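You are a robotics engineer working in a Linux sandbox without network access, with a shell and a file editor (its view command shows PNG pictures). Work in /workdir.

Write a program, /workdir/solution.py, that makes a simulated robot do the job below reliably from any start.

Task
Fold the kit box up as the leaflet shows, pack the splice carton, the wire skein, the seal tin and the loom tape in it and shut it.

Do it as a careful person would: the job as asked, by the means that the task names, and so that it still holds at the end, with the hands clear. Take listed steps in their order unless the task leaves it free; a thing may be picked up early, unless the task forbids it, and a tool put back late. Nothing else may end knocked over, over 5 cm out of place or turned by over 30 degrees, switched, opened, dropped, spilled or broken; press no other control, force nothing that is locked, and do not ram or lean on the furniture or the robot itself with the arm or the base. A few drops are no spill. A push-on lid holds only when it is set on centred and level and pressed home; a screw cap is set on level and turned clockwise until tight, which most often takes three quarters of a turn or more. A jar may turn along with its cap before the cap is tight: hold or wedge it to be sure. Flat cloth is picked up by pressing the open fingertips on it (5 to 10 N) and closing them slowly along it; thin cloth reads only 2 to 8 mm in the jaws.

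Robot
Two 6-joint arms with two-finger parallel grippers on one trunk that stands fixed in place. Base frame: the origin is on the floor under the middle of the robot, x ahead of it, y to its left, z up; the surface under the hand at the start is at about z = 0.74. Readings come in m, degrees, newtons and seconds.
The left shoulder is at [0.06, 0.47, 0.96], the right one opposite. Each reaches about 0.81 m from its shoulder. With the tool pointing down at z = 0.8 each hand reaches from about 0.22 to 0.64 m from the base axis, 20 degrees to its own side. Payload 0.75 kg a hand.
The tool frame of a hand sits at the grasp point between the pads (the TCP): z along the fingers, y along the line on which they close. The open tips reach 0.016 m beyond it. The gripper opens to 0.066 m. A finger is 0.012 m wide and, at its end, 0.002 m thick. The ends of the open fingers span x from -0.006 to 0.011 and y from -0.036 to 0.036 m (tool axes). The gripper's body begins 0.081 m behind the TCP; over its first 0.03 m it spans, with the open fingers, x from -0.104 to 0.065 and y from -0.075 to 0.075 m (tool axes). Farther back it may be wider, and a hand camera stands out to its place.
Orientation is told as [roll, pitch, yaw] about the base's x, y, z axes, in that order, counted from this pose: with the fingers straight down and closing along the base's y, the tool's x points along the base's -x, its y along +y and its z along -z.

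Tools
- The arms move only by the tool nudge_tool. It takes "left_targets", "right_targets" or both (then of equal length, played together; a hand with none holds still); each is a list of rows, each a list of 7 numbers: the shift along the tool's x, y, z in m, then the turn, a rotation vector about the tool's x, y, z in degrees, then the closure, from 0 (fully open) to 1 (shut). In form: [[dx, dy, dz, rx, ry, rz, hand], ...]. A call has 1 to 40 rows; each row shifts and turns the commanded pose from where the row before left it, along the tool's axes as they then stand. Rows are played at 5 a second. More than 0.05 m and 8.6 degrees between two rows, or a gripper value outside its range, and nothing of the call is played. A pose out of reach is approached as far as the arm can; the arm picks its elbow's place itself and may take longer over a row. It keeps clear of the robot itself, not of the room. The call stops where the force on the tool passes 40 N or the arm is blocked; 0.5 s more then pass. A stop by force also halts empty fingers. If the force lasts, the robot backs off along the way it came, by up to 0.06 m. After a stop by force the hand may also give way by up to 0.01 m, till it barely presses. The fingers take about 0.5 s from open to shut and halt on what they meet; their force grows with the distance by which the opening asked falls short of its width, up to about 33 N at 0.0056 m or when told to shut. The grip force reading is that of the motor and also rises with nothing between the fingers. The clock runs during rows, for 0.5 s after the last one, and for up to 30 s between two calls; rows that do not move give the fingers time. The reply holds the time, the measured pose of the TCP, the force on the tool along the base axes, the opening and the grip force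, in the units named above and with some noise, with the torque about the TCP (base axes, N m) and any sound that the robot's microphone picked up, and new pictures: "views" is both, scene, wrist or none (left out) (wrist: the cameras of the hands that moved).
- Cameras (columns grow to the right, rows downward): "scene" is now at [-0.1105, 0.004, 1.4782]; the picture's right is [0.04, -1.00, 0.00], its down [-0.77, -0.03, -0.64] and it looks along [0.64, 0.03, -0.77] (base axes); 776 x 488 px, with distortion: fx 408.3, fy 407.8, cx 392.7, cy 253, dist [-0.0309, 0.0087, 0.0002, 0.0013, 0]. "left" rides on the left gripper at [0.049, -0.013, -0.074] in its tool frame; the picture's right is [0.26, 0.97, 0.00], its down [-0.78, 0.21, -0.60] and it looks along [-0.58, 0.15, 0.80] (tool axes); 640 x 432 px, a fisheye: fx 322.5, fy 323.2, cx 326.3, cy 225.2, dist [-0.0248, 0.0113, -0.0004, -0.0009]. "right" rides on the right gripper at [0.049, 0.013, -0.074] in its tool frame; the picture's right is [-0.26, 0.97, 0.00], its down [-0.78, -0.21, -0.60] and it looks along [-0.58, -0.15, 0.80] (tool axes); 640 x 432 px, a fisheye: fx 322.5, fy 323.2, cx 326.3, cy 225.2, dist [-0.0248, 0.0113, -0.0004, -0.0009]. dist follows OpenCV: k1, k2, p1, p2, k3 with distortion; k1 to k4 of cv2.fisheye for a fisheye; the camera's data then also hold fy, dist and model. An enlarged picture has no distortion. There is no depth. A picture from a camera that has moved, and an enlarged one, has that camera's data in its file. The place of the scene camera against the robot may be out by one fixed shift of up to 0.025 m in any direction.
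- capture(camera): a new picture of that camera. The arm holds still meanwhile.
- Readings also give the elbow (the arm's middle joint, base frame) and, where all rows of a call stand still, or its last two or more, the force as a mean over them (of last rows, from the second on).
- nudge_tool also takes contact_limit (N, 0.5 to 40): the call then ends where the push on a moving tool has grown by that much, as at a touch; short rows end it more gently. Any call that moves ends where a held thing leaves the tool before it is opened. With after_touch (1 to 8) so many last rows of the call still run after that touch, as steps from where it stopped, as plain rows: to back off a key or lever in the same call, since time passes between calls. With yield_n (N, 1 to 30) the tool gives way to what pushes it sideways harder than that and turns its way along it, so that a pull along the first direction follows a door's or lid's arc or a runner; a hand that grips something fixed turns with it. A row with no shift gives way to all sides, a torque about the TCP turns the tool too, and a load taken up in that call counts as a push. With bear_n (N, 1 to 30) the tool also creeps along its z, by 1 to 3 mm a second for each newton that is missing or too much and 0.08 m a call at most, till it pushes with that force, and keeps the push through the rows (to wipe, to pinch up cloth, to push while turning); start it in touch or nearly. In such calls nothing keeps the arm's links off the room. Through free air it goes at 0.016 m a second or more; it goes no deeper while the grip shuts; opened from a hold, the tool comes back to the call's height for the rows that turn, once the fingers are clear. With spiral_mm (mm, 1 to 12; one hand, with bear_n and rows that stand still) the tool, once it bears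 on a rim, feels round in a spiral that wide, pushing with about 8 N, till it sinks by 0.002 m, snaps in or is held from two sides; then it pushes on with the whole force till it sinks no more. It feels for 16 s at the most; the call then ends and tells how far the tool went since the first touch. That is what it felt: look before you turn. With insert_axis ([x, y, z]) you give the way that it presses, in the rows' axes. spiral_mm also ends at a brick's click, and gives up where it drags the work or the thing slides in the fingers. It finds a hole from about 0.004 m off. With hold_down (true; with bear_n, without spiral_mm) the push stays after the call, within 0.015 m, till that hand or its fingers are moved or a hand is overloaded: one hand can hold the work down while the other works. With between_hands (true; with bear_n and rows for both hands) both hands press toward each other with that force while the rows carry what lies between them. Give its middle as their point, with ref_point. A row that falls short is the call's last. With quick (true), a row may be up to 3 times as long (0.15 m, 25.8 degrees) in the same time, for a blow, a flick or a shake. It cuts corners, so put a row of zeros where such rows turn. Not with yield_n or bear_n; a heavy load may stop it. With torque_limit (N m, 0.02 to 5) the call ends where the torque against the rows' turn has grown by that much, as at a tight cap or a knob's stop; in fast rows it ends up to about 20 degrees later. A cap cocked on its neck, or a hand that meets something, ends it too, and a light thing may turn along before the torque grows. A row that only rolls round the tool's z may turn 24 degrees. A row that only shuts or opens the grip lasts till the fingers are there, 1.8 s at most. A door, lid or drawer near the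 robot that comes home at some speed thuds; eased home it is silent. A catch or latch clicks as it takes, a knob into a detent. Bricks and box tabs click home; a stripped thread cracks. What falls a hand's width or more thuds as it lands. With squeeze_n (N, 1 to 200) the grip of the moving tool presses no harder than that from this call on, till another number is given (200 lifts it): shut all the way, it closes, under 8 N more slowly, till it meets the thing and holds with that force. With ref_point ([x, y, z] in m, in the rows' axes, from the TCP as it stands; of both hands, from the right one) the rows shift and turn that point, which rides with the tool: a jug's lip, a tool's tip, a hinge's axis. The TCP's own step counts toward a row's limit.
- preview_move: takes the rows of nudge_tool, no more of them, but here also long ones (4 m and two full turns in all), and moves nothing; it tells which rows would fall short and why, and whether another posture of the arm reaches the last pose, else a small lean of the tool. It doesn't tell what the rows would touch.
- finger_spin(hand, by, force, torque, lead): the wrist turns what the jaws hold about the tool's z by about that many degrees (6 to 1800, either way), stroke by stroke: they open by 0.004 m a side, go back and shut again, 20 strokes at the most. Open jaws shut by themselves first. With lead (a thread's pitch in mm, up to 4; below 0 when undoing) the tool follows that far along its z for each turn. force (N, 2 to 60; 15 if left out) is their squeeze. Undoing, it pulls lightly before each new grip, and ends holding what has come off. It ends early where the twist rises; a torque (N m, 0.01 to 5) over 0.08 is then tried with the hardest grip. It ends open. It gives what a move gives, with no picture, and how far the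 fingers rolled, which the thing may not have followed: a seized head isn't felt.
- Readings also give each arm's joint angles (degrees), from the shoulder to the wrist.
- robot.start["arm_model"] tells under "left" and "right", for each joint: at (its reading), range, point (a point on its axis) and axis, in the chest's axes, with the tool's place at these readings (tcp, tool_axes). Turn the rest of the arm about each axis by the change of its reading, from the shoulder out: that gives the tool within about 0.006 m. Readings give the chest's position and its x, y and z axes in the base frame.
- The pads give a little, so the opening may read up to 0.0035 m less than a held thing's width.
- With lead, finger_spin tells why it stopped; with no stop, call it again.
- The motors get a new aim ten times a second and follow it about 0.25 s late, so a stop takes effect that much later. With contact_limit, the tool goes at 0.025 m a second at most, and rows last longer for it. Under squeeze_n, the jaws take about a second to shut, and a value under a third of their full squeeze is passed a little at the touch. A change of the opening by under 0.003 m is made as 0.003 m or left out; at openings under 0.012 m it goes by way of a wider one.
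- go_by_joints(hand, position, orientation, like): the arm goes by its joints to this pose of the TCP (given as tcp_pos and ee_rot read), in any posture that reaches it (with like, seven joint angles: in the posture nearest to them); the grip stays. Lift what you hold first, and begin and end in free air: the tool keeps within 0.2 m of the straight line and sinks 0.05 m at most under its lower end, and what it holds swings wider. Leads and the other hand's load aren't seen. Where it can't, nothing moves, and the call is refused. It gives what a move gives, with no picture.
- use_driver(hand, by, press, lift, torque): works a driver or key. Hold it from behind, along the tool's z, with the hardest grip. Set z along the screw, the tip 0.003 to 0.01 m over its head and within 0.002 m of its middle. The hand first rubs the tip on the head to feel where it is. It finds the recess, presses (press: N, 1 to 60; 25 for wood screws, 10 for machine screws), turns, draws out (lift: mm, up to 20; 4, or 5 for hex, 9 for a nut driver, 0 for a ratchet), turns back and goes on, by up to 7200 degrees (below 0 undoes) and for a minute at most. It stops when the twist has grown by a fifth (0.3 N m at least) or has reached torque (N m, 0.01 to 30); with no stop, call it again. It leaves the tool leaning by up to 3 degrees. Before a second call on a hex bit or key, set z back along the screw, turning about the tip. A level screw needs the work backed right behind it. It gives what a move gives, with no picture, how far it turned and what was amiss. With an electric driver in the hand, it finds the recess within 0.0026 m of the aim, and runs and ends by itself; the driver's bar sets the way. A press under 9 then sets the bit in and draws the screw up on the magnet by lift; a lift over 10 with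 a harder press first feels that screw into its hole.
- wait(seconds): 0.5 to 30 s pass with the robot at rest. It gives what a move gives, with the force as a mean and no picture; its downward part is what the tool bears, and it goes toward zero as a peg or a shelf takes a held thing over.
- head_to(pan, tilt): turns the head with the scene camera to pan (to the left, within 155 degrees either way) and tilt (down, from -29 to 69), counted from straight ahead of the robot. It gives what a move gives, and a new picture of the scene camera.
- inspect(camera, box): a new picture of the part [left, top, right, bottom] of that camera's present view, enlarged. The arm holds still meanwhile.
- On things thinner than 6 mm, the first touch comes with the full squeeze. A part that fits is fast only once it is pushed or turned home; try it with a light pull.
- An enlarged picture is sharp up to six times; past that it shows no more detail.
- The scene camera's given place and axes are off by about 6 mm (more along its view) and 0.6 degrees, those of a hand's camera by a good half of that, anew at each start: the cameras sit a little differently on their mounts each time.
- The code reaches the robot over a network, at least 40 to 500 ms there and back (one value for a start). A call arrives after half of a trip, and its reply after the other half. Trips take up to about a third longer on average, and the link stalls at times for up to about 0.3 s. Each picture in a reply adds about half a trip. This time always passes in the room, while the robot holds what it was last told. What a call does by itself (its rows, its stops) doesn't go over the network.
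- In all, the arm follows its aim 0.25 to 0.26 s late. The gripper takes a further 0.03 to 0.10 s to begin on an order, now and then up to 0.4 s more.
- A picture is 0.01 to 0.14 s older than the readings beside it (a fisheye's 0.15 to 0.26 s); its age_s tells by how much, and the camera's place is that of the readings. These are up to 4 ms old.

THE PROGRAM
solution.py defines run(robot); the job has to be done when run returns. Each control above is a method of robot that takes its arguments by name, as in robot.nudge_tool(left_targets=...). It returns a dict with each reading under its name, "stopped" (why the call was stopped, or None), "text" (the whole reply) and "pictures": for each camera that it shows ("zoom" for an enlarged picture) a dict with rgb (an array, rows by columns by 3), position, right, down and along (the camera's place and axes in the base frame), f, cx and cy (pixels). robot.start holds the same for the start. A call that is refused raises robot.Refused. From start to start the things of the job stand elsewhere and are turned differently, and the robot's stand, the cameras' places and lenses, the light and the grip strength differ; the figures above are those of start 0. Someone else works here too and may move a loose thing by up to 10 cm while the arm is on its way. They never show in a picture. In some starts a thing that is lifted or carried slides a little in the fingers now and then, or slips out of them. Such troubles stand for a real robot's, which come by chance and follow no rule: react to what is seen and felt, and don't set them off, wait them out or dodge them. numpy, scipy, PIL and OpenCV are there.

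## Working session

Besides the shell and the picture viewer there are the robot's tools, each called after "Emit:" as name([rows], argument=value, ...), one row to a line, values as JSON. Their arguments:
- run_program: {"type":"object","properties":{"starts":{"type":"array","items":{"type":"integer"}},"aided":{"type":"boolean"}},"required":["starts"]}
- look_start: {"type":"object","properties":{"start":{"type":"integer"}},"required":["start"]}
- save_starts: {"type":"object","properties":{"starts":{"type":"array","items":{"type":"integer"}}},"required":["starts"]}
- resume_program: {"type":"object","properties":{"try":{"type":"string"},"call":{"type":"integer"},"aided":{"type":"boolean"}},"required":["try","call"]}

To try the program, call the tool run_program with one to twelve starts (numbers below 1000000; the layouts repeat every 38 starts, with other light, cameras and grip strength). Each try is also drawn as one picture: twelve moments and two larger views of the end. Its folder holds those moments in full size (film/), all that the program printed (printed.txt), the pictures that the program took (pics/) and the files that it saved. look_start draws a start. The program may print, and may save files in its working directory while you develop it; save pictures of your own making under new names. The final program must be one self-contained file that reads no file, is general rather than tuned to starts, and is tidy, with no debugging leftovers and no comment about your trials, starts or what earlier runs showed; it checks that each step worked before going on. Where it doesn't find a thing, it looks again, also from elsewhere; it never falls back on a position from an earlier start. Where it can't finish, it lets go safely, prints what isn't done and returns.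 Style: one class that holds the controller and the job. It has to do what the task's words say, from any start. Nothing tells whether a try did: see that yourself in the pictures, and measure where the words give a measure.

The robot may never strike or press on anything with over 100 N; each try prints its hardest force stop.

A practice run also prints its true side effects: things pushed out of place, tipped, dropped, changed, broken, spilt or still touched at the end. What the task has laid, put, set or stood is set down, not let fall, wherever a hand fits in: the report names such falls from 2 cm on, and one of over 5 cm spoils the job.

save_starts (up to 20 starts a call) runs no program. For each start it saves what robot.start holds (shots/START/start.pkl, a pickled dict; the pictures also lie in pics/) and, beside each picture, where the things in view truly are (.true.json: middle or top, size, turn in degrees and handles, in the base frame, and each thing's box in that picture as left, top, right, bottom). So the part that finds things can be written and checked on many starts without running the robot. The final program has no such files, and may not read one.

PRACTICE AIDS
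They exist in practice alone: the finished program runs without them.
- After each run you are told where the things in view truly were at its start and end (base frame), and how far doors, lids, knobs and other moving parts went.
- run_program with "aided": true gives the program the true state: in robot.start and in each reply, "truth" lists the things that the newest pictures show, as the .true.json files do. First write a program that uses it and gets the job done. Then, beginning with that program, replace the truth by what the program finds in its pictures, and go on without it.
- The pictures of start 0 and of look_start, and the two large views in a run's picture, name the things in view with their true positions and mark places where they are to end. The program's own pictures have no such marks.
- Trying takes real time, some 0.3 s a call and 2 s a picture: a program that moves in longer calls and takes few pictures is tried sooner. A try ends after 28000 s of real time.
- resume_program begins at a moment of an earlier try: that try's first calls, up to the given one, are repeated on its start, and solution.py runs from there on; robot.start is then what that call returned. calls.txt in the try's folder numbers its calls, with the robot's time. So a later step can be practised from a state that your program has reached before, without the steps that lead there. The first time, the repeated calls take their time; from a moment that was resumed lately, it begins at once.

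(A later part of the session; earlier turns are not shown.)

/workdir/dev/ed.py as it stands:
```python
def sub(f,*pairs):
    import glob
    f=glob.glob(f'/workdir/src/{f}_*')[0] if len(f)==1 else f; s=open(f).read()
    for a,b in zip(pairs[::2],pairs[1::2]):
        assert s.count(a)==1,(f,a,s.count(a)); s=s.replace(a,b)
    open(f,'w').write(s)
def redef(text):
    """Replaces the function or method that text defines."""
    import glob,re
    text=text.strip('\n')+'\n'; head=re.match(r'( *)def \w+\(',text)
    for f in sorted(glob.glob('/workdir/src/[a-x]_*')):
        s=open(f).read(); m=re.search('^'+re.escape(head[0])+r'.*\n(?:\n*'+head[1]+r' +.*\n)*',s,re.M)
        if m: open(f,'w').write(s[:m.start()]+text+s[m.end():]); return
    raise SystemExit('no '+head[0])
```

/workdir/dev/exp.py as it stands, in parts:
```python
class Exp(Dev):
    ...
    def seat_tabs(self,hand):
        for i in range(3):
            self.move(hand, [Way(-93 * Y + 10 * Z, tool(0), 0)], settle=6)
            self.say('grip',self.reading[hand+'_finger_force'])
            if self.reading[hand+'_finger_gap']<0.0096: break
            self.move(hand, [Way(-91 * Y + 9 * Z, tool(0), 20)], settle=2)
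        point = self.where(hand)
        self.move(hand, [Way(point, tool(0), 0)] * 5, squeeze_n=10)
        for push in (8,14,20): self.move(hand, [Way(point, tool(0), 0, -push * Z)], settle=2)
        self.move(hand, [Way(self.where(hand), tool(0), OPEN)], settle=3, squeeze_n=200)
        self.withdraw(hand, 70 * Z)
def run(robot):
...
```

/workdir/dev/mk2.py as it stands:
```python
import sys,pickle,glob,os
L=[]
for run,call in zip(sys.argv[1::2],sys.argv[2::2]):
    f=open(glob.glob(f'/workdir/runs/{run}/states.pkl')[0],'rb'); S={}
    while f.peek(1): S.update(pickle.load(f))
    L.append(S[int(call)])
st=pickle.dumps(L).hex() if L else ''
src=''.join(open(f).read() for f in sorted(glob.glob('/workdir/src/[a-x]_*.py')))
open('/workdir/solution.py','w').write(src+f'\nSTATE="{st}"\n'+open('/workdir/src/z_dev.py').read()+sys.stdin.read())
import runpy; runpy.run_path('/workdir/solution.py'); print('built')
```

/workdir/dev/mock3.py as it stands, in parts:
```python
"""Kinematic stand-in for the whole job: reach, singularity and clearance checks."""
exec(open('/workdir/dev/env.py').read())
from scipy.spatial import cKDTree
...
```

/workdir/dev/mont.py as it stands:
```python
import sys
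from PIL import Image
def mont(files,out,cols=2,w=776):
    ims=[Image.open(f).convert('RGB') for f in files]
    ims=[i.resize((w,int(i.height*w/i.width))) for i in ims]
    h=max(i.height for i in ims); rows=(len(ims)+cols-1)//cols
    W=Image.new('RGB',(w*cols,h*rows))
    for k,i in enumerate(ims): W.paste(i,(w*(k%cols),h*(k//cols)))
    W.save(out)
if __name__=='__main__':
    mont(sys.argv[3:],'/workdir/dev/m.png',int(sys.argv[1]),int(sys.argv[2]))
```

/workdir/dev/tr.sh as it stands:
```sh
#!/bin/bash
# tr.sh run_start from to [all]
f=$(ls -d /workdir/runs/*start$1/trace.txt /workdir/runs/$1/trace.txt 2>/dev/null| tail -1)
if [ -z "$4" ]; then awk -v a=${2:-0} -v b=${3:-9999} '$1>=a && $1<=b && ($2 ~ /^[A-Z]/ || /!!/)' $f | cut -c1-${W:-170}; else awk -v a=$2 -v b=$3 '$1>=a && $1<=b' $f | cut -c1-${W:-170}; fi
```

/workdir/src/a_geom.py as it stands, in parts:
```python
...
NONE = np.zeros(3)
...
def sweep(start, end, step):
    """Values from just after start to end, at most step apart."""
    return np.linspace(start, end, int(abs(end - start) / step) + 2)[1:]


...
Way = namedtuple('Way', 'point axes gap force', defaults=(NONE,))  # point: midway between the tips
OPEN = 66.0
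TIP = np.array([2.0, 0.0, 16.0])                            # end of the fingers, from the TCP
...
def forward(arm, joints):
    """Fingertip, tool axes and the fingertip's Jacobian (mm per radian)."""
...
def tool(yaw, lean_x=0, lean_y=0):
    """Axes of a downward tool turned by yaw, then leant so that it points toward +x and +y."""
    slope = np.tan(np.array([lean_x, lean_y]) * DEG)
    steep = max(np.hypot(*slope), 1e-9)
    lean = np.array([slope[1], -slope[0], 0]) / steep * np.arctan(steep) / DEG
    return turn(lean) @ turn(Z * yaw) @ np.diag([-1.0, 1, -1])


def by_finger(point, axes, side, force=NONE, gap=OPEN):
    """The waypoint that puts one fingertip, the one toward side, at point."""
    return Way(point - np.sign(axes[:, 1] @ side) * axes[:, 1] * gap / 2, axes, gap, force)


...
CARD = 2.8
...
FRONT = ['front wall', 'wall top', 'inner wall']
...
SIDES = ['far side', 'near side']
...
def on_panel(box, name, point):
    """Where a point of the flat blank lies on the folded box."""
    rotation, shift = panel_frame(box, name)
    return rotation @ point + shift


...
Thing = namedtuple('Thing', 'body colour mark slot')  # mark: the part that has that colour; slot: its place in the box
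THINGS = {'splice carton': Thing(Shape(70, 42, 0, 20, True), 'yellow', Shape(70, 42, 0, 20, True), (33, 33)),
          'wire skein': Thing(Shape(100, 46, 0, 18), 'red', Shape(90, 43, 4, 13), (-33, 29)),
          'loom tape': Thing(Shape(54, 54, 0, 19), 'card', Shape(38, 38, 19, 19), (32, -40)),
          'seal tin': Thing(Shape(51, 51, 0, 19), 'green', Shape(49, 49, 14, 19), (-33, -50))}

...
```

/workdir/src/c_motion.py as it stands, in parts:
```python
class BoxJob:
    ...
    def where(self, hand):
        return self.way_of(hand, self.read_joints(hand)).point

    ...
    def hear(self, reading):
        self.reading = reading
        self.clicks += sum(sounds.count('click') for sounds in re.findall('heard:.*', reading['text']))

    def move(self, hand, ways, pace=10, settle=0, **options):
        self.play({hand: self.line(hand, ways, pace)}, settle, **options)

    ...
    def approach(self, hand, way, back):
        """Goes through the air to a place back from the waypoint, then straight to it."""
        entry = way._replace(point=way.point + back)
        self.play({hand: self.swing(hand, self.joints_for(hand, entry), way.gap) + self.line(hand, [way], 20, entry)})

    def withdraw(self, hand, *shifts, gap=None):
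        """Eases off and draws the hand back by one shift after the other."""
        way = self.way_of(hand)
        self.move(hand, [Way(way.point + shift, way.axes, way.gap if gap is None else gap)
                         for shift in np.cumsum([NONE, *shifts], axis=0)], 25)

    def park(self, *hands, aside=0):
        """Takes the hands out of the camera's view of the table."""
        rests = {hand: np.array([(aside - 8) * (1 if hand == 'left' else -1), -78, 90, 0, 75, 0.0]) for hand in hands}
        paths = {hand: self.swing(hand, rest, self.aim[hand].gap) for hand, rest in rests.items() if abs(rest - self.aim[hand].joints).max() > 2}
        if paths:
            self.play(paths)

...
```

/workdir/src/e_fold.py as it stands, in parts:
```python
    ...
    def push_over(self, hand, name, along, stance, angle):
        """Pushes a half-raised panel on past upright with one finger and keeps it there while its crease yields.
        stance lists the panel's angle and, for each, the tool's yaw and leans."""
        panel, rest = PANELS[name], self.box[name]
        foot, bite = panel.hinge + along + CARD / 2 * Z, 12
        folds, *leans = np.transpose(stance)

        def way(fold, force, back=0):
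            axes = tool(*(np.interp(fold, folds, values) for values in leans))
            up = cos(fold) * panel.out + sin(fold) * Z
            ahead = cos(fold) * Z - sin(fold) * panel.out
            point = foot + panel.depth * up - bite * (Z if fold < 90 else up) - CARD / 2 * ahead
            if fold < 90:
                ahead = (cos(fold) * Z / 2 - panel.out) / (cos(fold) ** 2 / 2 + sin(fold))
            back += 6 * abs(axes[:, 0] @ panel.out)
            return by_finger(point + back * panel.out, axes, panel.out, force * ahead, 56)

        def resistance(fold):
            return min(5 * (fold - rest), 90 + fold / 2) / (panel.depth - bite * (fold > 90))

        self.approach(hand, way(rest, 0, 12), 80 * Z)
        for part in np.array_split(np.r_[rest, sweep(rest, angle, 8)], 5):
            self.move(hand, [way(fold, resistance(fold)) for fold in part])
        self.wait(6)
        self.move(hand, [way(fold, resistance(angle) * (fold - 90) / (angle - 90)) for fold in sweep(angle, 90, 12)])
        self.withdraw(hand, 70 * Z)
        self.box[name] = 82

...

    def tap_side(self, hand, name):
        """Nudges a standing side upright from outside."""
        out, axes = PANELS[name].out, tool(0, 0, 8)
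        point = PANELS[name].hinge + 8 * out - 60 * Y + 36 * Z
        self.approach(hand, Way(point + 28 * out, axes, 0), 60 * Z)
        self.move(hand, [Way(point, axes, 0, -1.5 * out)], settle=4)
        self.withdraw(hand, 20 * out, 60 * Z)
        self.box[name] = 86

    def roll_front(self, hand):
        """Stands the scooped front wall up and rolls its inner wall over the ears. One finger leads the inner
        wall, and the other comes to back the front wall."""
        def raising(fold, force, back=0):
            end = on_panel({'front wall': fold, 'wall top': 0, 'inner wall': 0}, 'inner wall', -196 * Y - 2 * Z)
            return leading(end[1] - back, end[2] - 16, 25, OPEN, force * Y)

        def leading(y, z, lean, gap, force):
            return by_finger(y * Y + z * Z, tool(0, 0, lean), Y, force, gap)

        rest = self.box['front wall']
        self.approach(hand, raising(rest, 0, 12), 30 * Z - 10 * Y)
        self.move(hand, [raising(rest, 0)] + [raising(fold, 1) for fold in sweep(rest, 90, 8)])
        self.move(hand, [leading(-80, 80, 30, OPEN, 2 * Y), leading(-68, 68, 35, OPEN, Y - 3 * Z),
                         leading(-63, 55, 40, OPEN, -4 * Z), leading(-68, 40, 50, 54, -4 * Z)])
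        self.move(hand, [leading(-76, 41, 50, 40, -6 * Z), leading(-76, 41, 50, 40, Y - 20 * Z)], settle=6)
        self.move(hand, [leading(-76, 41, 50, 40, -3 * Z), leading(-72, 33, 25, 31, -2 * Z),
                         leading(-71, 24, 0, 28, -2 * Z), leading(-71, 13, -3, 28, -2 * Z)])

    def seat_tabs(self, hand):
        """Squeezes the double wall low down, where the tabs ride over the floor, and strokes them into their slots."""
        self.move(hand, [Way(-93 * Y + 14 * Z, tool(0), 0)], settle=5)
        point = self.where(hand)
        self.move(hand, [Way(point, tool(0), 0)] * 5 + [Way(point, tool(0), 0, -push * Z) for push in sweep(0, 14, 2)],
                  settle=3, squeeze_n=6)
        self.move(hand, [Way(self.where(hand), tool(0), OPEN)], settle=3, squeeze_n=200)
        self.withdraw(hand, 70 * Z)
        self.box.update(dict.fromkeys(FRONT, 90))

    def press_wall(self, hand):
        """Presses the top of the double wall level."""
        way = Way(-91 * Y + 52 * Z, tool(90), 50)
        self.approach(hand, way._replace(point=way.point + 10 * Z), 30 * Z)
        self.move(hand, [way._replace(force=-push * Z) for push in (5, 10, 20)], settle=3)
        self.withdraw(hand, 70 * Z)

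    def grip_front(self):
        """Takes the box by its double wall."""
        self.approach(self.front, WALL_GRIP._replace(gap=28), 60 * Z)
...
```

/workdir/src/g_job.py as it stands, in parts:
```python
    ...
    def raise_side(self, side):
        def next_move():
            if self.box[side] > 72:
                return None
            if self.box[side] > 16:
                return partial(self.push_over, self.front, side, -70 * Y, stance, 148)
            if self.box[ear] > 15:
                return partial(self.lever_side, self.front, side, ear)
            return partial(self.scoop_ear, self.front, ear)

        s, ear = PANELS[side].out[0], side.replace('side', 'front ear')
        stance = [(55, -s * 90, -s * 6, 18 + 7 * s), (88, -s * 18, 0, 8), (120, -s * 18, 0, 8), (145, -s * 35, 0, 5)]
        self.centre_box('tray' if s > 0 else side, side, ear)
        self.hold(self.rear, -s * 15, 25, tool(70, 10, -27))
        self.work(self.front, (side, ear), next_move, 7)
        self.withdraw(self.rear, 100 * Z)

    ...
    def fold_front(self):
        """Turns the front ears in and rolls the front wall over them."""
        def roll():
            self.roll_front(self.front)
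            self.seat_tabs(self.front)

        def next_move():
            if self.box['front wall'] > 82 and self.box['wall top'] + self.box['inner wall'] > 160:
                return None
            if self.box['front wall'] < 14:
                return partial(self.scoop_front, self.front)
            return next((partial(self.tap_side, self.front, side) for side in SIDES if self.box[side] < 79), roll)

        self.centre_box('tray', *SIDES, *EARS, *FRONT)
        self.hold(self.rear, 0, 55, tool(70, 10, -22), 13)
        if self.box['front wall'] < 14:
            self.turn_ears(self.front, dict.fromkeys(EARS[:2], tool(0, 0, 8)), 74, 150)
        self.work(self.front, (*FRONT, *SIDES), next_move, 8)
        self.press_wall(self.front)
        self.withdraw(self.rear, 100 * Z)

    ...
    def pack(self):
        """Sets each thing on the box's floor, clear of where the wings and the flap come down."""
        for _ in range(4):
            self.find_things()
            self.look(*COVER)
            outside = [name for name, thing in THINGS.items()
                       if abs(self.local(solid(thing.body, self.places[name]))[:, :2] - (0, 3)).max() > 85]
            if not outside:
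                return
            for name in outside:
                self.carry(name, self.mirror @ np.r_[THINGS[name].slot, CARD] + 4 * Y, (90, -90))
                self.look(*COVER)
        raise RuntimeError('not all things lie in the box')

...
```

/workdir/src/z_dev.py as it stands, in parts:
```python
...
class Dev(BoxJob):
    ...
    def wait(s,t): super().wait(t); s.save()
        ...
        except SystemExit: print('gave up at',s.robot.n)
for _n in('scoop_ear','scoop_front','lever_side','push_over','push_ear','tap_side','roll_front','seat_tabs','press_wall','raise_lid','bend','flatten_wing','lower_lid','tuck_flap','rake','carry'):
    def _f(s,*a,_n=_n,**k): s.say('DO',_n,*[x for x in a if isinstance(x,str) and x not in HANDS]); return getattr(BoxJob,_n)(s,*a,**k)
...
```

```bash
cd /workdir; W=150 dev/tr.sh 20 209 252 a; echo; W=150 dev/tr.sh 7 181 230 a
```

```text
212   approac r 3,-208,19 e3,3,2 F-2,-1,1 g23.0 | 
213   roll_fr r 1,-116,84 e1,0,1 F-2,-3,1 g40.7 | iW=5 wT=6 fW=86 ffE=88 nfE=89
214   roll_fr r 2,-87,68 e2,3,5 F0,-2,4 g55.8 | iW=14 wT=28 fW=92 ffE=99 nfE=108
215   roll_fr r 2,-84,53 e2,2,5 F-3,-1,7 g56.2 | wT=49 ffE=104 nfE=101 fS=78
216   roll_fr r 2,-86,35 e2,2,3 F2,2,7 g56.5 | wT=82 fW=86 nfE=95 nS=88 fS=88
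217   roll_fr r 3,-82,32 e3,1,7 F-6,-6,15 g41.8 | wT=87 iW=27 fW=83 ffE=98 nfE=92 nS=90 fS=92
219   roll_fr r -1,-84,22 e-1,1,1 F-1,-1,2 g29.5 | iW=76 fW=88 wT=69 ffE=89 nfE=89 nS=87 fS=87
220   roll_fr r -1,-85,12 e-1,0,2 F-2,-1,3 g27.0 | iW=78 wT=79
221   seat_ta r -1,-93,12 e-1,0,2 F2,3,-1 g8.3 | iW=108 fW=90 wT=72
221 grip 20.5
222   seat_ta r -1,-93,12 e-1,0,0 F2,3,-7 g8.6 | 
223   seat_ta r -1,-94,12 e-1,-1,0 F2,3,10 g8.6 | 
224   seat_ta r -3,-94,7 e-3,-1,-5 F5,6,11 g8.6 | iW=106 wT=74 nS=88 fS=88
225   seat_ta r -6,-94,3 e-6,-1,-8 F6,8,12 g9.0 | 
226   seat_ta r -4,-93,6 e2,1,2 F1,1,-2 g65.9 | iW=104
227   withdra r -7,-94,75 e0,0,1 F0,0,-2 g65.9 | 

184   approac l -2,-209,19 e-2,2,1 F-2,1,1 g22.9 | 
185   roll_fr l -2,-117,83 e-2,0,1 F-3,3,0 g39.7 | iW=5 wT=6 fW=86 ffE=88 nfE=89
186   roll_fr l -1,-86,68 e-1,4,5 F0,1,6 g55.8 | iW=14 wT=30 fW=92 ffE=100 nfE=111
187   roll_fr l -1,-84,51 e-1,2,3 F-2,0,6 g56.4 | wT=51 nfE=100 ffE=105 fS=78
188   roll_fr l -1,-85,33 e-1,3,1 F2,-2,6 g56.4 | wT=86 fW=84 nfE=91 nS=88 fS=89
189   roll_fr l 0,-83,32 e0,0,0 F-1,2,4 g38.1 !!['stopped in row 1 (left hand): the held thing left the tool; the commanded pose is now the measured o
192   roll_fr l -1,-86,21 e-1,-2,0 F-3,2,3 g30.4 | iW=68 fW=88 ffE=89 fS=88 X=415 Y=41
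193   roll_fr l 1,-87,12 e1,-2,2 F-3,4,5 g27.3 | iW=75 wT=82
194   seat_ta l 1,-93,12 e1,0,2 F3,-3,-3 g8.4 | iW=108 fW=90 wT=72 Y=38
194 grip 23.4
195   seat_ta l 1,-93,15 e0,0,2 F-1,1,-2 g8.7 | 
196   seat_ta l 0,-94,11 e-1,-1,-1 F1,-2,14 g8.7 | iW=106 wT=74
197   seat_ta l 0,-93,10 e-1,-1,-2 F4,-5,15 g8.7 | iW=104 wT=76
198   seat_ta l -4,-97,3 e-6,-4,-9 F6,-6,16 g9.3 | iW=102 wT=78 X=412 Y=43
199   seat_ta l -3,-97,5 e2,0,2 F2,-2,-2 g66.0 | X=415 Y=25
200   withdra l -4,-98,74 e0,-2,1 F0,0,-2 g66.0 | 
```

```bash
cd /workdir && python3 - <<'E'
import re
s=open('dev/exp.py').read()
a=s.index("        point = self.where(hand)"); b=s.index("def run")
s=s[:a]+'''        point = self.where(hand)
        for lean,push in ((0,8),(-4,10),(-8,12),(-12,14),(-12,20)): self.move(hand, [Way(point, tool(0,0,lean), 0, -push * Z)], settle=3)
        self.move(hand, [Way(self.where(hand), tool(0,0,-12), 28)], settle=3)
        self.withdraw(hand, 70 * Z)
'''+s[b:]
open('dev/exp.py','w').write(s)
E
python3 dev/mk2.py 084_start20 211 084_start7 183 084_start31 213 < dev/exp.py
```

```text
built
```

Emit:
resume_program(try="runs/084_start20", call=211, aided=true)

```text
start 20: the program ran to its end; ended at 475 s after 17 calls; force stops 0; side effects: rk box is still touched; picture: runs/089_start20/film.png
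truly, at the start (base frame, m): kit box middle [0.363, 0.013, 0.741], turned 20.0 degrees; splice carton middle [0.351, -0.427, 0.75], turned -143.0 degrees; kit box inside top [0.362, 0.015, 0.743], turned 20.0 degrees; wire skein middle [0.363, 0.453, 0.749], turned 68.0 degrees; seal tin middle [0.287, -0.22, 0.749], turned -70.0 degrees; loom tape middle [0.522, -0.259, 0.749], turned 163.0 degrees; kit box back wall middle [0.321, 0.127, 0.741], turned to 0.0 degrees (shut 90.0, open 0.0); kit box inner wall middle [0.422, -0.151, 0.741], turned to 0.0 degrees (shut 90.0, open 0.0); kit box wall top middle [0.413, -0.126, 0.741], turned to 0.0 degrees (shut 90.0, open 0.0); kit box left front ear middle [0.296, -0.141, 0.741], turned to -0.0 degrees (shut 90.0, open 0.0); kit box front wall middle [0.404, -0.1, 0.741], turned to -0.0 degrees (shut 90.0, open 0.0); kit box left back ear middle [0.213, 0.087, 0.741], turned to 0.0 degrees (shut 90.0, open 0.0); kit box left side middle [0.254, -0.026, 0.741], turned to 0.0 degrees (shut 90.0, open 0.0); kit box right back ear middle [0.43, 0.166, 0.741], turned to 0.0 degrees (shut 90.0, open 0.0); kit box right side middle [0.471, 0.053, 0.741], turned to 0.0 degrees (shut 90.0, open 0.0); kit box lid middle [0.282, 0.236, 0.741], turned to 0.0 degrees (shut 90.0, open 0.0)
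truly, at the end (base frame, m): kit box middle [0.381, -0.046, 0.741], turned 0.0 degrees; splice carton middle [0.351, -0.427, 0.75], turned -143.0 degrees; kit box inside top [0.381, -0.044, 0.743], turned 0.0 degrees; wire skein middle [0.606, 0.446, 0.749], turned 81.0 degrees; seal tin middle [0.436, -0.395, 0.749], turned -96.0 degrees; loom tape middle [0.519, -0.396, 0.749], turned 160.0 degrees; kit box wall top middle [0.381, -0.139, 0.79], turned to 76.8 degrees (shut 90.0, open 0.0); kit box back wall middle [0.38, 0.075, 0.742], turned to 0.0 degrees (shut 90.0, open 0.0); kit box inner wall middle [0.381, -0.136, 0.767], turned to 102.1 degrees (shut 90.0, open 0.0); kit box left back ear middle [0.315, 0.046, 0.766], turned to 91.2 degrees (shut 90.0, open 0.0); kit box front wall middle [0.381, -0.143, 0.766], turned to 89.6 degrees (shut 90.0, open 0.0); kit box right back ear middle [0.446, 0.051, 0.766], turned to 83.9 degrees (shut 90.0, open 0.0); kit box right front ear middle [0.444, -0.139, 0.766], turned to 89.6 degrees (shut 90.0, open 0.0); kit box left front ear middle [0.319, -0.14, 0.766], turned to 89.6 degrees (shut 90.0, open 0.0); kit box left side middle [0.289, -0.046, 0.766], turned to 88.6 degrees (shut 90.0, open 0.0); kit box right side middle [0.473, -0.045, 0.766], turned to 88.6 degrees (shut 90.0, open 0.0)
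truly, parts that move: kit box back wall turns from 90 (shut) to 0 (open) degrees: 0 at the start, 0 to 0 on the way, 0 at the end; kit box inner wall turns from 90 (shut) to 0 (open) degrees: 0 at the start, 0 to 108.6 on the way, 102.1 at the end; kit box wall top turns from 90 (shut) to 0 (open) degrees: 0 at the start, 0 to 86.5 on the way, 76.8 at the end; kit box left front ear turns from 90 (shut) to 0 (open) degrees: -0 at the start, -0 to 108.9 on the way, 89.6 at the end; kit box front wall turns from 90 (shut) to 0 (open) degrees: -0 at the start, -0 to 92.4 on the way, 89.6 at the end; kit box left back ear turns from 90 (shut) to 0 (open) degrees: 0 at the start, 0 to 91.3 on the way, 91.2 at the end; kit box left side turns from 90 (shut) to 0 (open) degrees: 0 at the start, 0 to 90.4 on the way, 88.6 at the end; kit box right back ear turns from 90 (shut) to 0 (open) degrees: 0 at the start, 0 to 83.9 on the way, 83.9 at the end
```

```bash
cd /workdir; W=150 dev/tr.sh 20 216 252 a
```

```text
216   roll_fr r 2,-86,35 e2,2,3 F2,2,7 g57.2 | wT=82 fW=86 ffE=102 nfE=95 nS=88 fS=88
217   roll_fr r 3,-82,32 e3,1,7 F-4,-5,14 g41.8 | wT=86 iW=28 fW=83 ffE=97 nfE=92 nS=90 fS=92
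219   roll_fr r 1,-85,22 e1,0,1 F-1,-1,3 g28.4 | iW=78 wT=68 fW=88 ffE=89 nfE=89 nS=87 fS=87
220   roll_fr r 0,-85,12 e0,0,2 F0,2,2 g29.5 | wT=76
221   seat_ta r 0,-93,11 e0,0,1 F2,4,-2 g8.3 | iW=109 fW=90 wT=72
221 grip 22.7
222   seat_ta r 0,-93,11 e0,0,0 F3,4,10 g8.3 | 
223   seat_ta r 0,-94,11 e0,-1,0 F0,0,13 g8.6 | iW=106 wT=74 nS=89 fS=89
224   seat_ta r 0,-94,11 e0,-1,0 F0,0,15 g9.7 | 
225   seat_ta r 0,-95,11 e0,-2,-1 F-2,-2,17 g12.2 | iW=104 wT=76
226   seat_ta r 0,-95,10 e0,-2,-1 F4,2,26 g12.2 | 
227   seat_ta r 1,-95,12 e1,1,2 F1,1,-2 g28.1 | iW=102
228   withdra r -1,-96,81 e-1,-1,1 F0,0,-3 g28.1 | 
```

```bash
cd /workdir && python3 - <<'E'
import re
s=open('dev/exp.py').read()
a=s.index("        point = self.where(hand)"); b=s.index("def run")
s=s[:a]+'''        point = self.where(hand)
        self.move(hand, [Way(point, tool(0), 0)] * 8, squeeze_n=4)
        self.move(hand, [Way(point-5*Z, tool(0), 0, -4*Z)], 1, settle=3)
        for sq in (4,8,16):
            self.move(hand, [Way(self.where(hand), tool(0), 16)], settle=3)
            self.move(hand, [Way(point+22*Z, tool(0), 16)])
            self.move(hand, [Way(point+22*Z, tool(0), 0)] * 8, squeeze_n=sq)
            self.move(hand, [Way(point, tool(0), 0, -sq*Z)], 2, settle=2)
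        self.move(hand, [Way(self.where(hand), tool(0), 28)], settle=3,squeeze_n=200)
        self.withdraw(hand, 70 * Z)
        way = Way(-91 * Y + 52 * Z, tool(90), 50)
        self.approach(hand, way._replace(point=way.point + 10 * Z), 30 * Z)
        for push in (3,6,10,15,20): self.move(hand, [way._replace(force=-push * Z)], settle=3)
'''+s[b:]
open('dev/exp.py','w').write(s)
E
python3 dev/mk2.py 084_start20 211 084_start7 183 084_start31 213 < dev/exp.py
```

```text
built
```

Emit:
resume_program(try="runs/084_start20", call=211, aided=true)

```text
start 20: the program ran to its end; ended at 497 s after 25 calls; force stops 1, the hardest at 43 N; side effects: rk box is still touched; picture: runs/090_start20/film.png
truly, at the start (base frame, m): kit box middle [0.363, 0.013, 0.741], turned 20.0 degrees; splice carton middle [0.351, -0.427, 0.75], turned -143.0 degrees; kit box inside top [0.362, 0.015, 0.743], turned 20.0 degrees; wire skein middle [0.363, 0.453, 0.749], turned 68.0 degrees; seal tin middle [0.287, -0.22, 0.749], turned -70.0 degrees; loom tape middle [0.522, -0.259, 0.749], turned 163.0 degrees; kit box back wall middle [0.321, 0.127, 0.741], turned to 0.0 degrees (shut 90.0, open 0.0); kit box inner wall middle [0.422, -0.151, 0.741], turned to 0.0 degrees (shut 90.0, open 0.0); kit box wall top middle [0.413, -0.126, 0.741], turned to 0.0 degrees (shut 90.0, open 0.0); kit box left front ear middle [0.296, -0.141, 0.741], turned to -0.0 degrees (shut 90.0, open 0.0); kit box front wall middle [0.404, -0.1, 0.741], turned to -0.0 degrees (shut 90.0, open 0.0); kit box left back ear middle [0.213, 0.087, 0.741], turned to 0.0 degrees (shut 90.0, open 0.0); kit box left side middle [0.254, -0.026, 0.741], turned to 0.0 degrees (shut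 90.0, open 0.0); kit box right back ear middle [0.43, 0.166, 0.741], turned to 0.0 degrees (shut 90.0, open 0.0); kit box right side middle [0.471, 0.053, 0.741], turned to 0.0 degrees (shut 90.0, open 0.0); kit box lid middle [0.282, 0.236, 0.741], turned to 0.0 degrees (shut 90.0, open 0.0)
truly, at the end (base frame, m): kit box middle [0.381, -0.047, 0.741], turned 0.0 degrees; splice carton middle [0.351, -0.427, 0.75], turned -143.0 degrees; kit box inside top [0.381, -0.045, 0.743], turned 0.0 degrees; wire skein middle [0.606, 0.446, 0.749], turned 81.0 degrees; seal tin middle [0.436, -0.395, 0.749], turned -96.0 degrees; loom tape middle [0.519, -0.396, 0.749], turned 160.0 degrees; kit box front wall middle [0.382, -0.143, 0.766], turned to 89.5 degrees (shut 90.0, open 0.0); kit box inner wall middle [0.381, -0.136, 0.767], turned to 99.5 degrees (shut 90.0, open 0.0); kit box wall top middle [0.382, -0.14, 0.79], turned to 79.5 degrees (shut 90.0, open 0.0); kit box back wall middle [0.381, 0.074, 0.741], turned to 0.0 degrees (shut 90.0, open 0.0); kit box left front ear middle [0.319, -0.14, 0.766], turned to 89.6 degrees (shut 90.0, open 0.0); kit box right front ear middle [0.444, -0.14, 0.766], turned to 89.6 degrees (shut 90.0, open 0.0); kit box left back ear middle [0.316, 0.046, 0.766], turned to 91.2 degrees (shut 90.0, open 0.0); kit box right back ear middle [0.446, 0.05, 0.766], turned to 83.9 degrees (shut 90.0, open 0.0); kit box left side middle [0.289, -0.047, 0.766], turned to 88.8 degrees (shut 90.0, open 0.0); kit box right side middle [0.473, -0.046, 0.766], turned to 88.8 degrees (shut 90.0, open 0.0)
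truly, parts that move: kit box back wall turns from 90 (shut) to 0 (open) degrees: 0 at the start, 0 to 0.3 on the way, 0 at the end; kit box inner wall turns from 90 (shut) to 0 (open) degrees: 0 at the start, 0 to 108.6 on the way, 99.5 at the end; kit box wall top turns from 90 (shut) to 0 (open) degrees: 0 at the start, 0 to 86.1 on the way, 79.5 at the end; kit box left front ear turns from 90 (shut) to 0 (open) degrees: -0 at the start, -0 to 108.8 on the way, 89.6 at the end; kit box front wall turns from 90 (shut) to 0 (open) degrees: -0 at the start, -0 to 92.4 on the way, 89.5 at the end; kit box left back ear turns from 90 (shut) to 0 (open) degrees: 0 at the start, 0 to 91.3 on the way, 91.2 at the end; kit box left side turns from 90 (shut) to 0 (open) degrees: 0 at the start, 0 to 90.6 on the way, 88.8 at the end; kit box right back ear turns from 90 (shut) to 0 (open) degrees: 0 at the start, 0 to 83.9 on the way, 83.9 at the end
```

```bash
cd /workdir; W=150 dev/tr.sh 20 220 262 a
```

```text
220   roll_fr r 0,-85,13 e0,0,3 F-2,-1,3 g26.6 | iW=82 wT=75
221   seat_ta r 0,-93,12 e0,0,2 F1,3,0 g8.3 | iW=109 fW=90 wT=72
221 grip 21.0
222   seat_ta r -1,-93,13 e-1,0,1 F0,0,-6 g9.0 | 
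223   seat_ta r 0,-93,7 e0,0,0 F0,0,7 g9.0 | wT=73
224   seat_ta r 2,-93,8 e2,1,1 F0,2,-3 g16.2 | iW=106
225   seat_ta r 1,-94,36 e1,-1,2 F0,1,-2 g16.2 | 
226   seat_ta r 0,-94,37 e0,-1,3 F0,0,0 g9.4 | 
227   seat_ta r -1,-94,11 e-1,-1,-1 F0,1,4 g9.4 | iW=103 wT=78
228   seat_ta r 0,-94,11 e1,-1,0 F2,1,-1 g16.2 | 
229   seat_ta r 0,-94,35 e0,-1,1 F0,1,-2 g16.2 | 
230   seat_ta r 1,-94,37 e1,-1,3 F0,1,0 g9.0 | 
231   seat_ta r 0,-94,12 e0,-1,-1 F2,2,9 g9.0 | iW=100 wT=80
232   seat_ta r 1,-93,12 e1,1,0 F1,0,-2 g15.8 | 
233   seat_ta r 0,-93,34 e0,-1,0 F0,0,-2 g15.8 | 
234   seat_ta r 0,-94,35 e0,-1,1 F2,1,0 g8.6 | 
235   seat_ta r -2,-94,7 e-2,-1,-6 F4,5,13 g8.6 !!['heard: click, click'] | 
236   seat_ta r -4,-99,3 e0,0,0 F0,0,1 g22.3 !!['stopped in row 2 (right hand): the force on the tool passed its limit at 43 N (the readings are from 
```

```bash
cd /workdir && grep -E "fS=|DO (push_over|tap)" runs/084_start23/trace.txt | cut -c1-120 | head -48; grep -h -A8 "DO push_over far" runs/084_start{20,7,31}/trace.txt | grep -E "fS=1[2-9]" | cut -c1-120
```

```text
36 LOOK 0.007 X=435(+4) Y=-51(+6) YA=-1(+1) fS=0 ffE=1(+1)
45 LOOK 0.006 X=419(+4) Y=-52(+6) YA=0(+1) fS=-1 ffE=0(+0)
48 LOOK 0.005 X=419(+4) Y=-51(+6) YA=-0(+1) fS=-2(-2) ffE=1(+1)
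57 LOOK 0.005 X=419(+4) Y=-49(+6) YA=0(+1) fS=-1(-1) ffE=9(+1)
67 LOOK 0.005 X=421(+5) Y=-48(+6) YA=2(+1) fS=-1(-2) ffE=32(-0)
70   lever_s r 94,-111,36 e1,1,2 F6,0,-2 g1.8 | fS=53
71   lever_s r 109,-114,30 e1,-2,0 F-2,0,1 g29.9 | ffE=32 fS=26
74 LOOK 0.005 X=420(+5) Y=-48(+6) YA=1(+1) fS=22(-4) ffE=26(-6)
74 DO push_over far side
76   push_ov r 99,-68,24 e0,2,-1 F6,2,-4 g56.3 | fS=42
77   push_ov r 93,-93,32 e3,-3,1 F7,1,-2 g56.3 | fS=64 X=412 Y=-56 YA=-2
78   push_ov r 89,-97,39 e6,-1,5 F8,2,4 g56.2 | ffE=-2 fS=83
79   push_ov r 73,-96,35 e5,0,6 F6,1,6 g56.2 | fS=104
80   push_ov r 61,-94,29 e10,-1,9 F6,1,6 g56.3 | ffE=4 fS=115
82   push_ov r 91,-95,32 e1,1,-1 F-3,-2,0 g56.0 | ffE=-11 fS=84
83   withdra r 93,-97,102 e3,-1,-2 F0,1,-2 g55.8 | ffE=2 fS=73
85 LOOK 0.005 X=416(+5) Y=-50(+6) YA=-1(+1) fS=76(+3) ffE=2(+0)
108 DO push_over near side
122 LOOK 0.005 X=418(+5) Y=-50(+6) YA=1(+1) fS=74 nS=84 ffE=2(+1) nfE=-4(-0) fbE=2(+2) nbE=-7
125 LOOK 0.005 X=419(+4) Y=-49(+6) YA=1(+1) fbE=2(+2) nbE=-8(+1) fS=74(+2) nS=84(-0)
127   push_ea l 74,130,39 e-6,-6,4 F4,-2,-1 g0.0 | fbE=45 fS=78
128   push_ea l 78,57,38 e3,3,2 F-4,5,1 g0.0 | fbE=148 fS=65
133 LOOK 0.005 X=419(+5) Y=-49(+6) YA=1(+1) fbE=82(-2) nbE=-8(+1) fS=68(+4) nS=84(-1)
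141 LOOK 0.005 X=419(+5) Y=-49(+6) YA=1(+1) fbE=83(-1) nbE=91(+0) fS=67(+2) nS=76(-1)
144 LOOK 0.006 X=419(+5) Y=-50(+6) YA=1(+1) fS=67 nS=75 ffE=4(+2) nfE=-2(+1) fbE=83 nbE=90 fW=0(+0) wT=-2(-1) iW=1(+1)
147 LOOK 0.005 X=419(+5) Y=-49(+6) YA=1(+1) ffE=4 nfE=-3(+0) fS=67(+2) nS=75(-2)
149   push_ea r 79,-135,37 e-2,4,0 F4,3,-1 g0.0 | ffE=44 fS=70
152   push_ea r 70,-128,41 e2,-1,-2 F-1,0,0 g0.0 | ffE=84 fS=68
155 LOOK 0.005 X=418(+5) Y=-48(+6) YA=1(+1) ffE=84(+1) nfE=-3 fS=70(+3) nS=76(-0)
163 LOOK 0.005 X=418(+4) Y=-48(+6) YA=1(+1) ffE=85(+1) nfE=91(+3) fS=70(+2) nS=78(-1)
164 LOOK 0.004 X=418(+4) Y=-48(+6) YA=1(+1) fW=-0(-0) wT=1 iW=1 fS=70(+3) nS=78(-1)
177 LOOK 0.004 X=418(+5) Y=-46(+6) YA=1(+1) fW=22(-2) wT=3 iW=2 fS=70(+2) nS=78(-2)
177 DO tap_side far side
179   tap_sid r 102,-63,33 e2,-3,-3 F6,3,-2 g0.0 | fS=90
180   withdra r 119,-63,97 e0,-3,1 F1,1,-2 g0.0 | fS=73
182 LOOK 0.004 X=418(+4) Y=-46(+6) YA=1(+1) fW=24(+0) wT=4 iW=-1 fS=76(+3) nS=78(-1)
182 DO tap_side far side
184   tap_sid r 102,-64,35 e3,-4,-1 F5,2,-3 g0.0 | fS=90 fW=22
185   withdra r 123,-64,94 e3,-4,-2 F1,1,-2 g0.0 | fS=73
187 LOOK 0.004 X=418(+5) Y=-46(+7) YA=1(+1) fW=22(+0) wT=2 iW=-0 fS=75(+2) nS=78(-1)
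187 DO tap_side far side
189   tap_sid r 102,-65,33 e3,-5,-3 F4,1,-3 g0.0 | fS=90
190   withdra r 122,-65,97 e3,-5,1 F0,0,-1 g0.0 | fS=73 X=413
192 LOOK 0.004 X=418(+5) Y=-46(+6) YA=0(+1) fW=21(-1) wT=2 iW=2 fS=76(+3) nS=78(-1)
192 DO tap_side far side
194   tap_sid r 102,-63,34 e2,-3,-2 F9,3,-2 g0.0 | fS=90
195   withdra r 121,-65,95 e2,-5,-1 F1,-1,-2 g0.0 | fS=73
197 LOOK 0.004 X=417(+4) Y=-46(+6) YA=0(+1) fW=21(-1) wT=2 iW=1 fS=76(+3) nS=78(-1)
97   push_ov r 65,-91,32 e-2,5,3 F5,1,2 g56.5 | fS=122
98   push_ov r 54,-92,24 e4,1,5 F4,1,7 g56.5 | fS=135
80   push_ov l 54,-92,25 e3,1,5 F5,-2,5 g56.4 | ffE=-0 fS=135
109   push_ov r 67,-93,31 e0,3,3 F6,1,3 g56.1 | fS=120
110   push_ov r 54,-92,24 e4,0,4 F6,1,7 g56.1 | ffE=-1 fS=136 fbE=-2
```

```bash
cd /workdir && python3 - <<'E'
import sys,re; sys.path.insert(0,'/workdir/dev')
from ed import *
redef('''
    def roll_front(self, hand):
        """Stands the scooped front wall up and rolls its inner wall over the ears. One finger leads the inner
        wall near its end, so that the front wall hardly presses on the ears. The other backs the front wall."""
        def raising(fold, force, back=0):
            end = on_panel({'front wall': fold, 'wall top': 0, 'inner wall': 0}, 'inner wall', -196 * Y - 2 * Z)
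            return leading(end[1] - back, end[2] - np.interp(fold, (50, 80), (16, 10)), 25, min(fold, 46), force * Y)

        def leading(y, z, lean, gap, force=NONE):
            return by_finger(y * Y + z * Z, tool(0, 0, lean), Y, force, gap)

        rest = self.box['front wall']
        if self.box['wall top'] + self.box['inner wall'] < 40:
            self.approach(hand, raising(rest, 0, 12), 30 * Z - 10 * Y)
            self.move(hand, [raising(rest, 0)] + [raising(fold, 1) for fold in sweep(rest, 90, 8)])
        else:
            self.approach(hand, leading(-130, 72, 35, OPEN), 40 * Z - 10 * Y)
        self.move(hand, [leading(-82, 87, 35, 46, 2 * Y), leading(-67, 79, 35, 46, Y - Z), leading(-63, 64, 35, 46, -3 * Z),
                         leading(-65, 48, 35, 46, -5 * Z)][2 * (self.aim[hand].gap == OPEN):], settle=6)
        self.move(hand, [leading(-65, 35, 30, 40, -4 * Z), leading(-70, 25, 15, 30, -3 * Z), leading(-71, 10, 0, 28, -2 * Z)])
''')
sub('e','''            self.move(hand, [raising(rest, 0)] + [raising(fold, 1) for fold in sweep(rest, 90, 8)])
''','''            self.move(hand, [raising(rest, 0), *(raising(fold, 1) for fold in sweep(rest, 90, 8)),
                             leading(-82, 89, 30, 46, 2 * Y), leading(-67, 79, 35, 46, Y - Z)])
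''','''        self.move(hand, [leading(-82, 87, 35, 46, 2 * Y), leading(-67, 79, 35, 46, Y - Z), leading(-63, 64, 35, 46, -3 * Z),
                         leading(-65, 48, 35, 46, -5 * Z)][2 * (self.aim[hand].gap == OPEN):], settle=6)
''','''        self.move(hand, [leading(-63, 64, 35, 46, -3 * Z), leading(-65, 48, 35, 46, -5 * Z)], 6, settle=6)
''',"leading(-71, 10, 0, 28, -2 * Z)])","leading(-71, 10, 0, 28, -2 * Z)], 5)")
redef('''
    def seat_tabs(self, hand):
        """Squeezes the double wall low down, so that the tabs ride over the floor. Light strokes draw them into their slots."""
        def way(height, gap, push=0):
            return Way(-93 * Y + height * Z, tool(0), gap, -push * Z)

        for _ in range(3):
            self.move(hand, [way(10, 20)] + [way(10, 0)] * 7)
            if self.reading[hand + '_finger_gap'] < 0.0096:
                break
        for squeeze in (5, 8, 8):
            self.move(hand, [way(14, 15)] * 2 + [way(36, 15)])
            self.move(hand, [way(36, 0)] * 7 + [way(14, 0, squeeze), way(14, 0)], 2, squeeze_n=squeeze)
            if self.clicks:
                break
        self.move(hand, [way(14, 28)], settle=3, squeeze_n=200)
        self.withdraw(hand, 70 * Z)
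        self.box.update(dict.fromkeys(FRONT, 90))
''')
s=open('src/e_fold.py').read(); a=s.index("    def tap_side"); b=s.index("    def roll_front"); open('src/e_fold.py','w').write(s[:a]+s[b:])
sub('e','''        self.wait(6)
''','''        last = way(angle, resistance(angle))
        self.move(hand, [last._replace(point=last.point + np.clip(last.point - self.where(hand), -9, 9))], 3)
        self.wait(6)
''')
sub('g','''            self.seat_tabs(self.front)
''','''            self.seat_tabs(self.front)
            self.press_wall(self.front)
''',"            return next((partial(self.tap_side, self.front, side) for side in SIDES if self.box[side] < 79), roll)\n","            return roll\n",
'''next_move, 8)
        self.press_wall(self.front)
''','''next_move, 7)
''',"if self.box[side] > 72:","if self.box[side] > 79:")
sub('z',"'tap_side',","")
E
grep -n "inner wall'\] > 160" src/g_job.py; W=190 dev/tr.sh 31 325 400 a | grep -v park
```

```text
103:            if self.box['front wall'] > 82 and self.box['wall top'] + self.box['inner wall'] > 160:
325   carry r 30,39,7 e-3,2,-2 F-2,-2,2 g41.1 | 
326   carry r 35,42,11 e2,5,3 F0,-1,-1 g51.2 | 
327   withdra r 32,40,82 e-1,3,-1 F1,1,-1 g51.2 | 
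329 LOOK 0.012 X=400(+3) Y=-42(+5) YA=25(+1) bW=32(-2) LI=14(+4) FL=42(-10)
329 DO carry wire skein
330   aim_at l 418,319,93 e-2,-2,-2 F-6,1,0 g65.8 | bW=37 LI=6
330 AIM wire skein [653.1 437.4  53. ] [([0.656, 0.436, 0.749], -127.0)] -> [-33.   33.    8.8] lean 7
331   approac l 428,322,27 e-2,-3,-4 F-5,0,0 g65.8 | LI=10 bW=34
332   carry l 430,321,4 e-3,-5,-2 F-5,1,1 g65.8 | 
333   carry l 431,321,4 e-2,-5,-2 F-6,1,1 g45.2 | 
334   carry l -34,32,75 e-1,-1,2 F3,-6,0 g45.2 | 
335   carry l -34,33,9 e-1,0,0 F1,0,0 g45.2 | 
336   carry l -34,31,10 e-1,-2,1 F1,0,-2 g55.3 | 
337   withdra l -33,33,83 e0,0,0 F1,0,-1 g55.3 | 
339 LOOK 0.011 X=400(+3) Y=-42(+5) YA=25(+1) bW=32(-2) LI=14(+5) FL=42(-10)
339 DO carry loom tape
340   aim_at r -36,-369,94 e-1,5,-2 F-3,0,1 g66.0 | 
340 AIM loom tape [ 527.8 -395.3 -682.5] [([0.522, -0.399, 0.749], 98.0)] -> [ 32.  -36.    8.8] lean 0
341   approac r -35,-368,31 e0,6,0 F0,0,1 g66.0 | 
342   carry r -35,-367,4 e0,7,-2 F0,0,1 g66.0 | 
343   carry r -34,-367,2 e0,7,-4 F-1,-1,2 g51.7 | 
344   carry r 31,-32,29 e-1,4,-1 F-3,-4,0 g51.7 | 
345   carry r 30,-32,8 e-2,4,-1 F0,2,1 g51.7 | 
346   carry r 31,-32,8 e-1,4,-1 F2,1,-2 g62.7 | 
347   withdra r 30,-33,84 e-2,3,0 F1,1,-2 g62.7 | 
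349 LOOK 0.010 X=400(+3) Y=-43(+4) YA=25(+1) bW=31(-3) LI=15(+5) FL=42(-10)
349 DO carry seal tin
350   aim_at r -116,-334,94 e-1,4,-2 F0,0,1 g65.6 | 
350 AIM seal tin [ 438.9 -397.  -480. ] [([0.433, -0.4, 0.749], 112.0)] -> [-33.  -46.    8.8] lean 0
351   approac r -116,-331,29 e-1,6,-2 F-1,1,1 g65.6 | 
352   carry r -116,-331,6 e-1,6,0 F0,0,1 g65.6 | 
353   carry r -117,-330,4 e-2,7,-2 F-1,0,2 g50.0 | 
354   carry r -34,-43,41 e-1,3,1 F-3,-3,0 g50.0 | 
355   carry r -33,-42,13 e0,4,5 F-1,-2,9 g50.2 | 
356   carry r -32,-42,11 e1,4,2 F0,-1,-1 g60.2 | 
357   withdra r -33,-43,84 e0,3,0 F1,0,-2 g60.2 | 
359 LOOK 0.011 X=401(+3) Y=-43(+4) YA=25(+1) bW=30(-4) LI=16(+6) FL=42(-10)
370 THINGS rton [415.2   5.1 116.5] kein [358.8 -27.9 -64.7] tape [443.4 -57.6 442.9]
370 TROUBLE not in sight: seal tin
371 PIC | 
372   let_go l 102,303,241 e0,1,1 F-1,2,0 g66.0 | 
373   withdra l 99,307,339 e-2,3,-2 F-2,1,-2 g66.0 | 
374   let_go r -120,-185,241 e-1,4,0 F-2,-1,0 g66.0 | 
375   withdra r -126,-186,339 e-2,3,-3 F-2,-2,-3 g66.0 | 
376 STEP packing the things t=785
387 THINGS rton [415.3   5.2 116.6] kein [358.8 -27.9 -64.7] tape [443.4 -57.6 442.5]
387 TROUBLE not in sight: seal tin
388 PIC | 
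```

```bash
cd /workdir && cat dev/last.sh; ls runs/084_start31/pics | tail -30
```

```text
#!/bin/bash
# montage of the newest run's pictures: last.sh cols width [sed range]
d=$(ls -d /workdir/runs/* | tail -1); python3 /workdir/dev/mont.py ${1:-2} ${2:-640} $(ls $d/pics/*.png | grep -v /000_ | sed -n "${3:-p}")
416_zoom.json
416_zoom.png
418_zoom.json
418_zoom.png
419_zoom.json
419_zoom.png
420_zoom.json
420_zoom.png
421_zoom.json
421_zoom.png
427_zoom.json
427_zoom.png
428_zoom.json
428_zoom.png
429_zoom.json
429_zoom.png
431_zoom.json
431_zoom.png
432_zoom.json
432_zoom.png
433_zoom.json
433_zoom.png
436_zoom.json
436_zoom.png
437_zoom.json
437_zoom.png
438_zoom.json
438_zoom.png
439_zoom.json
439_zoom.png
```

View /workdir/runs/084_start31/pics/439_zoom.png

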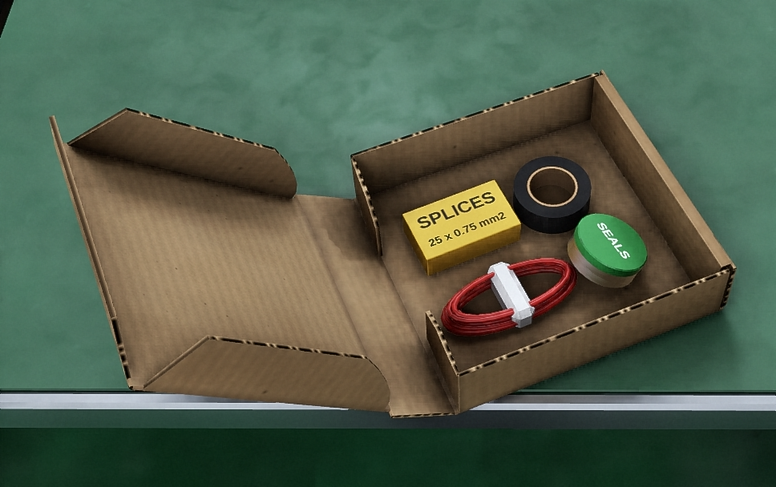

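```bash
cd /workdir && python3 - <<'E'
import sys,re; sys.path.insert(0,'/workdir/dev')
from ed import *
sub('a',"True), (33, 33))","True), (34, 40))","(-33, 29))","(-44, 31))","(32, -40))","(46, -36))","(-33, -50))","(-19, -47))")
sub('g',"self.mirror @ np.r_[THINGS[name].slot, CARD] + 4 * Y","self.mirror @ np.r_[THINGS[name].slot, CARD] + 4 * Y")
E
cat > dev/exp.py <<'E'
def run(robot):
    j=Dev(robot); h=j.front
    with suppress(RuntimeError): j.roll_front(h); j.seat_tabs(h); j.press_wall(h)
    def tour():
        j.park(h)
        for p,a in (((0,-90,120),tool(0)),((-40,-350,60),tool(90)),((150,-300,60),tool(0))): j.approach(h,Way(np.array(p,float),a,50),30*Z)
        j.park(h)
    tour()
    print(j.robot.preview_move(**{h+'_targets':[[0,0,0,0,0,0,0]]})['text'])
    tip,axes,_=forward(j.arm[h],j.aim[h].sent)
    pos=(tip-axes@TIP)/1000; rot=Rotation.from_matrix(axes@tool(0).T).as_euler('xyz',degrees=True)
    print(list(pos),rot,j.reading[h+'_tcp_pos'],j.reading[h+'_ee_rot'],j.reading['time_s'])
    j.hear(j.robot.go_by_joints(hand=h,position=list(pos),orientation=list(rot),like=j.reading[h+'_joint angles']))
    print('\n'.join(l for l in j.reading['text'].split('\n') if not l.startswith(j.rear)))
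    tour()
E
python3 dev/mk2.py 084_start20 211 084_start7 183 084_start31 213 < dev/exp.py
```

```text
built
```

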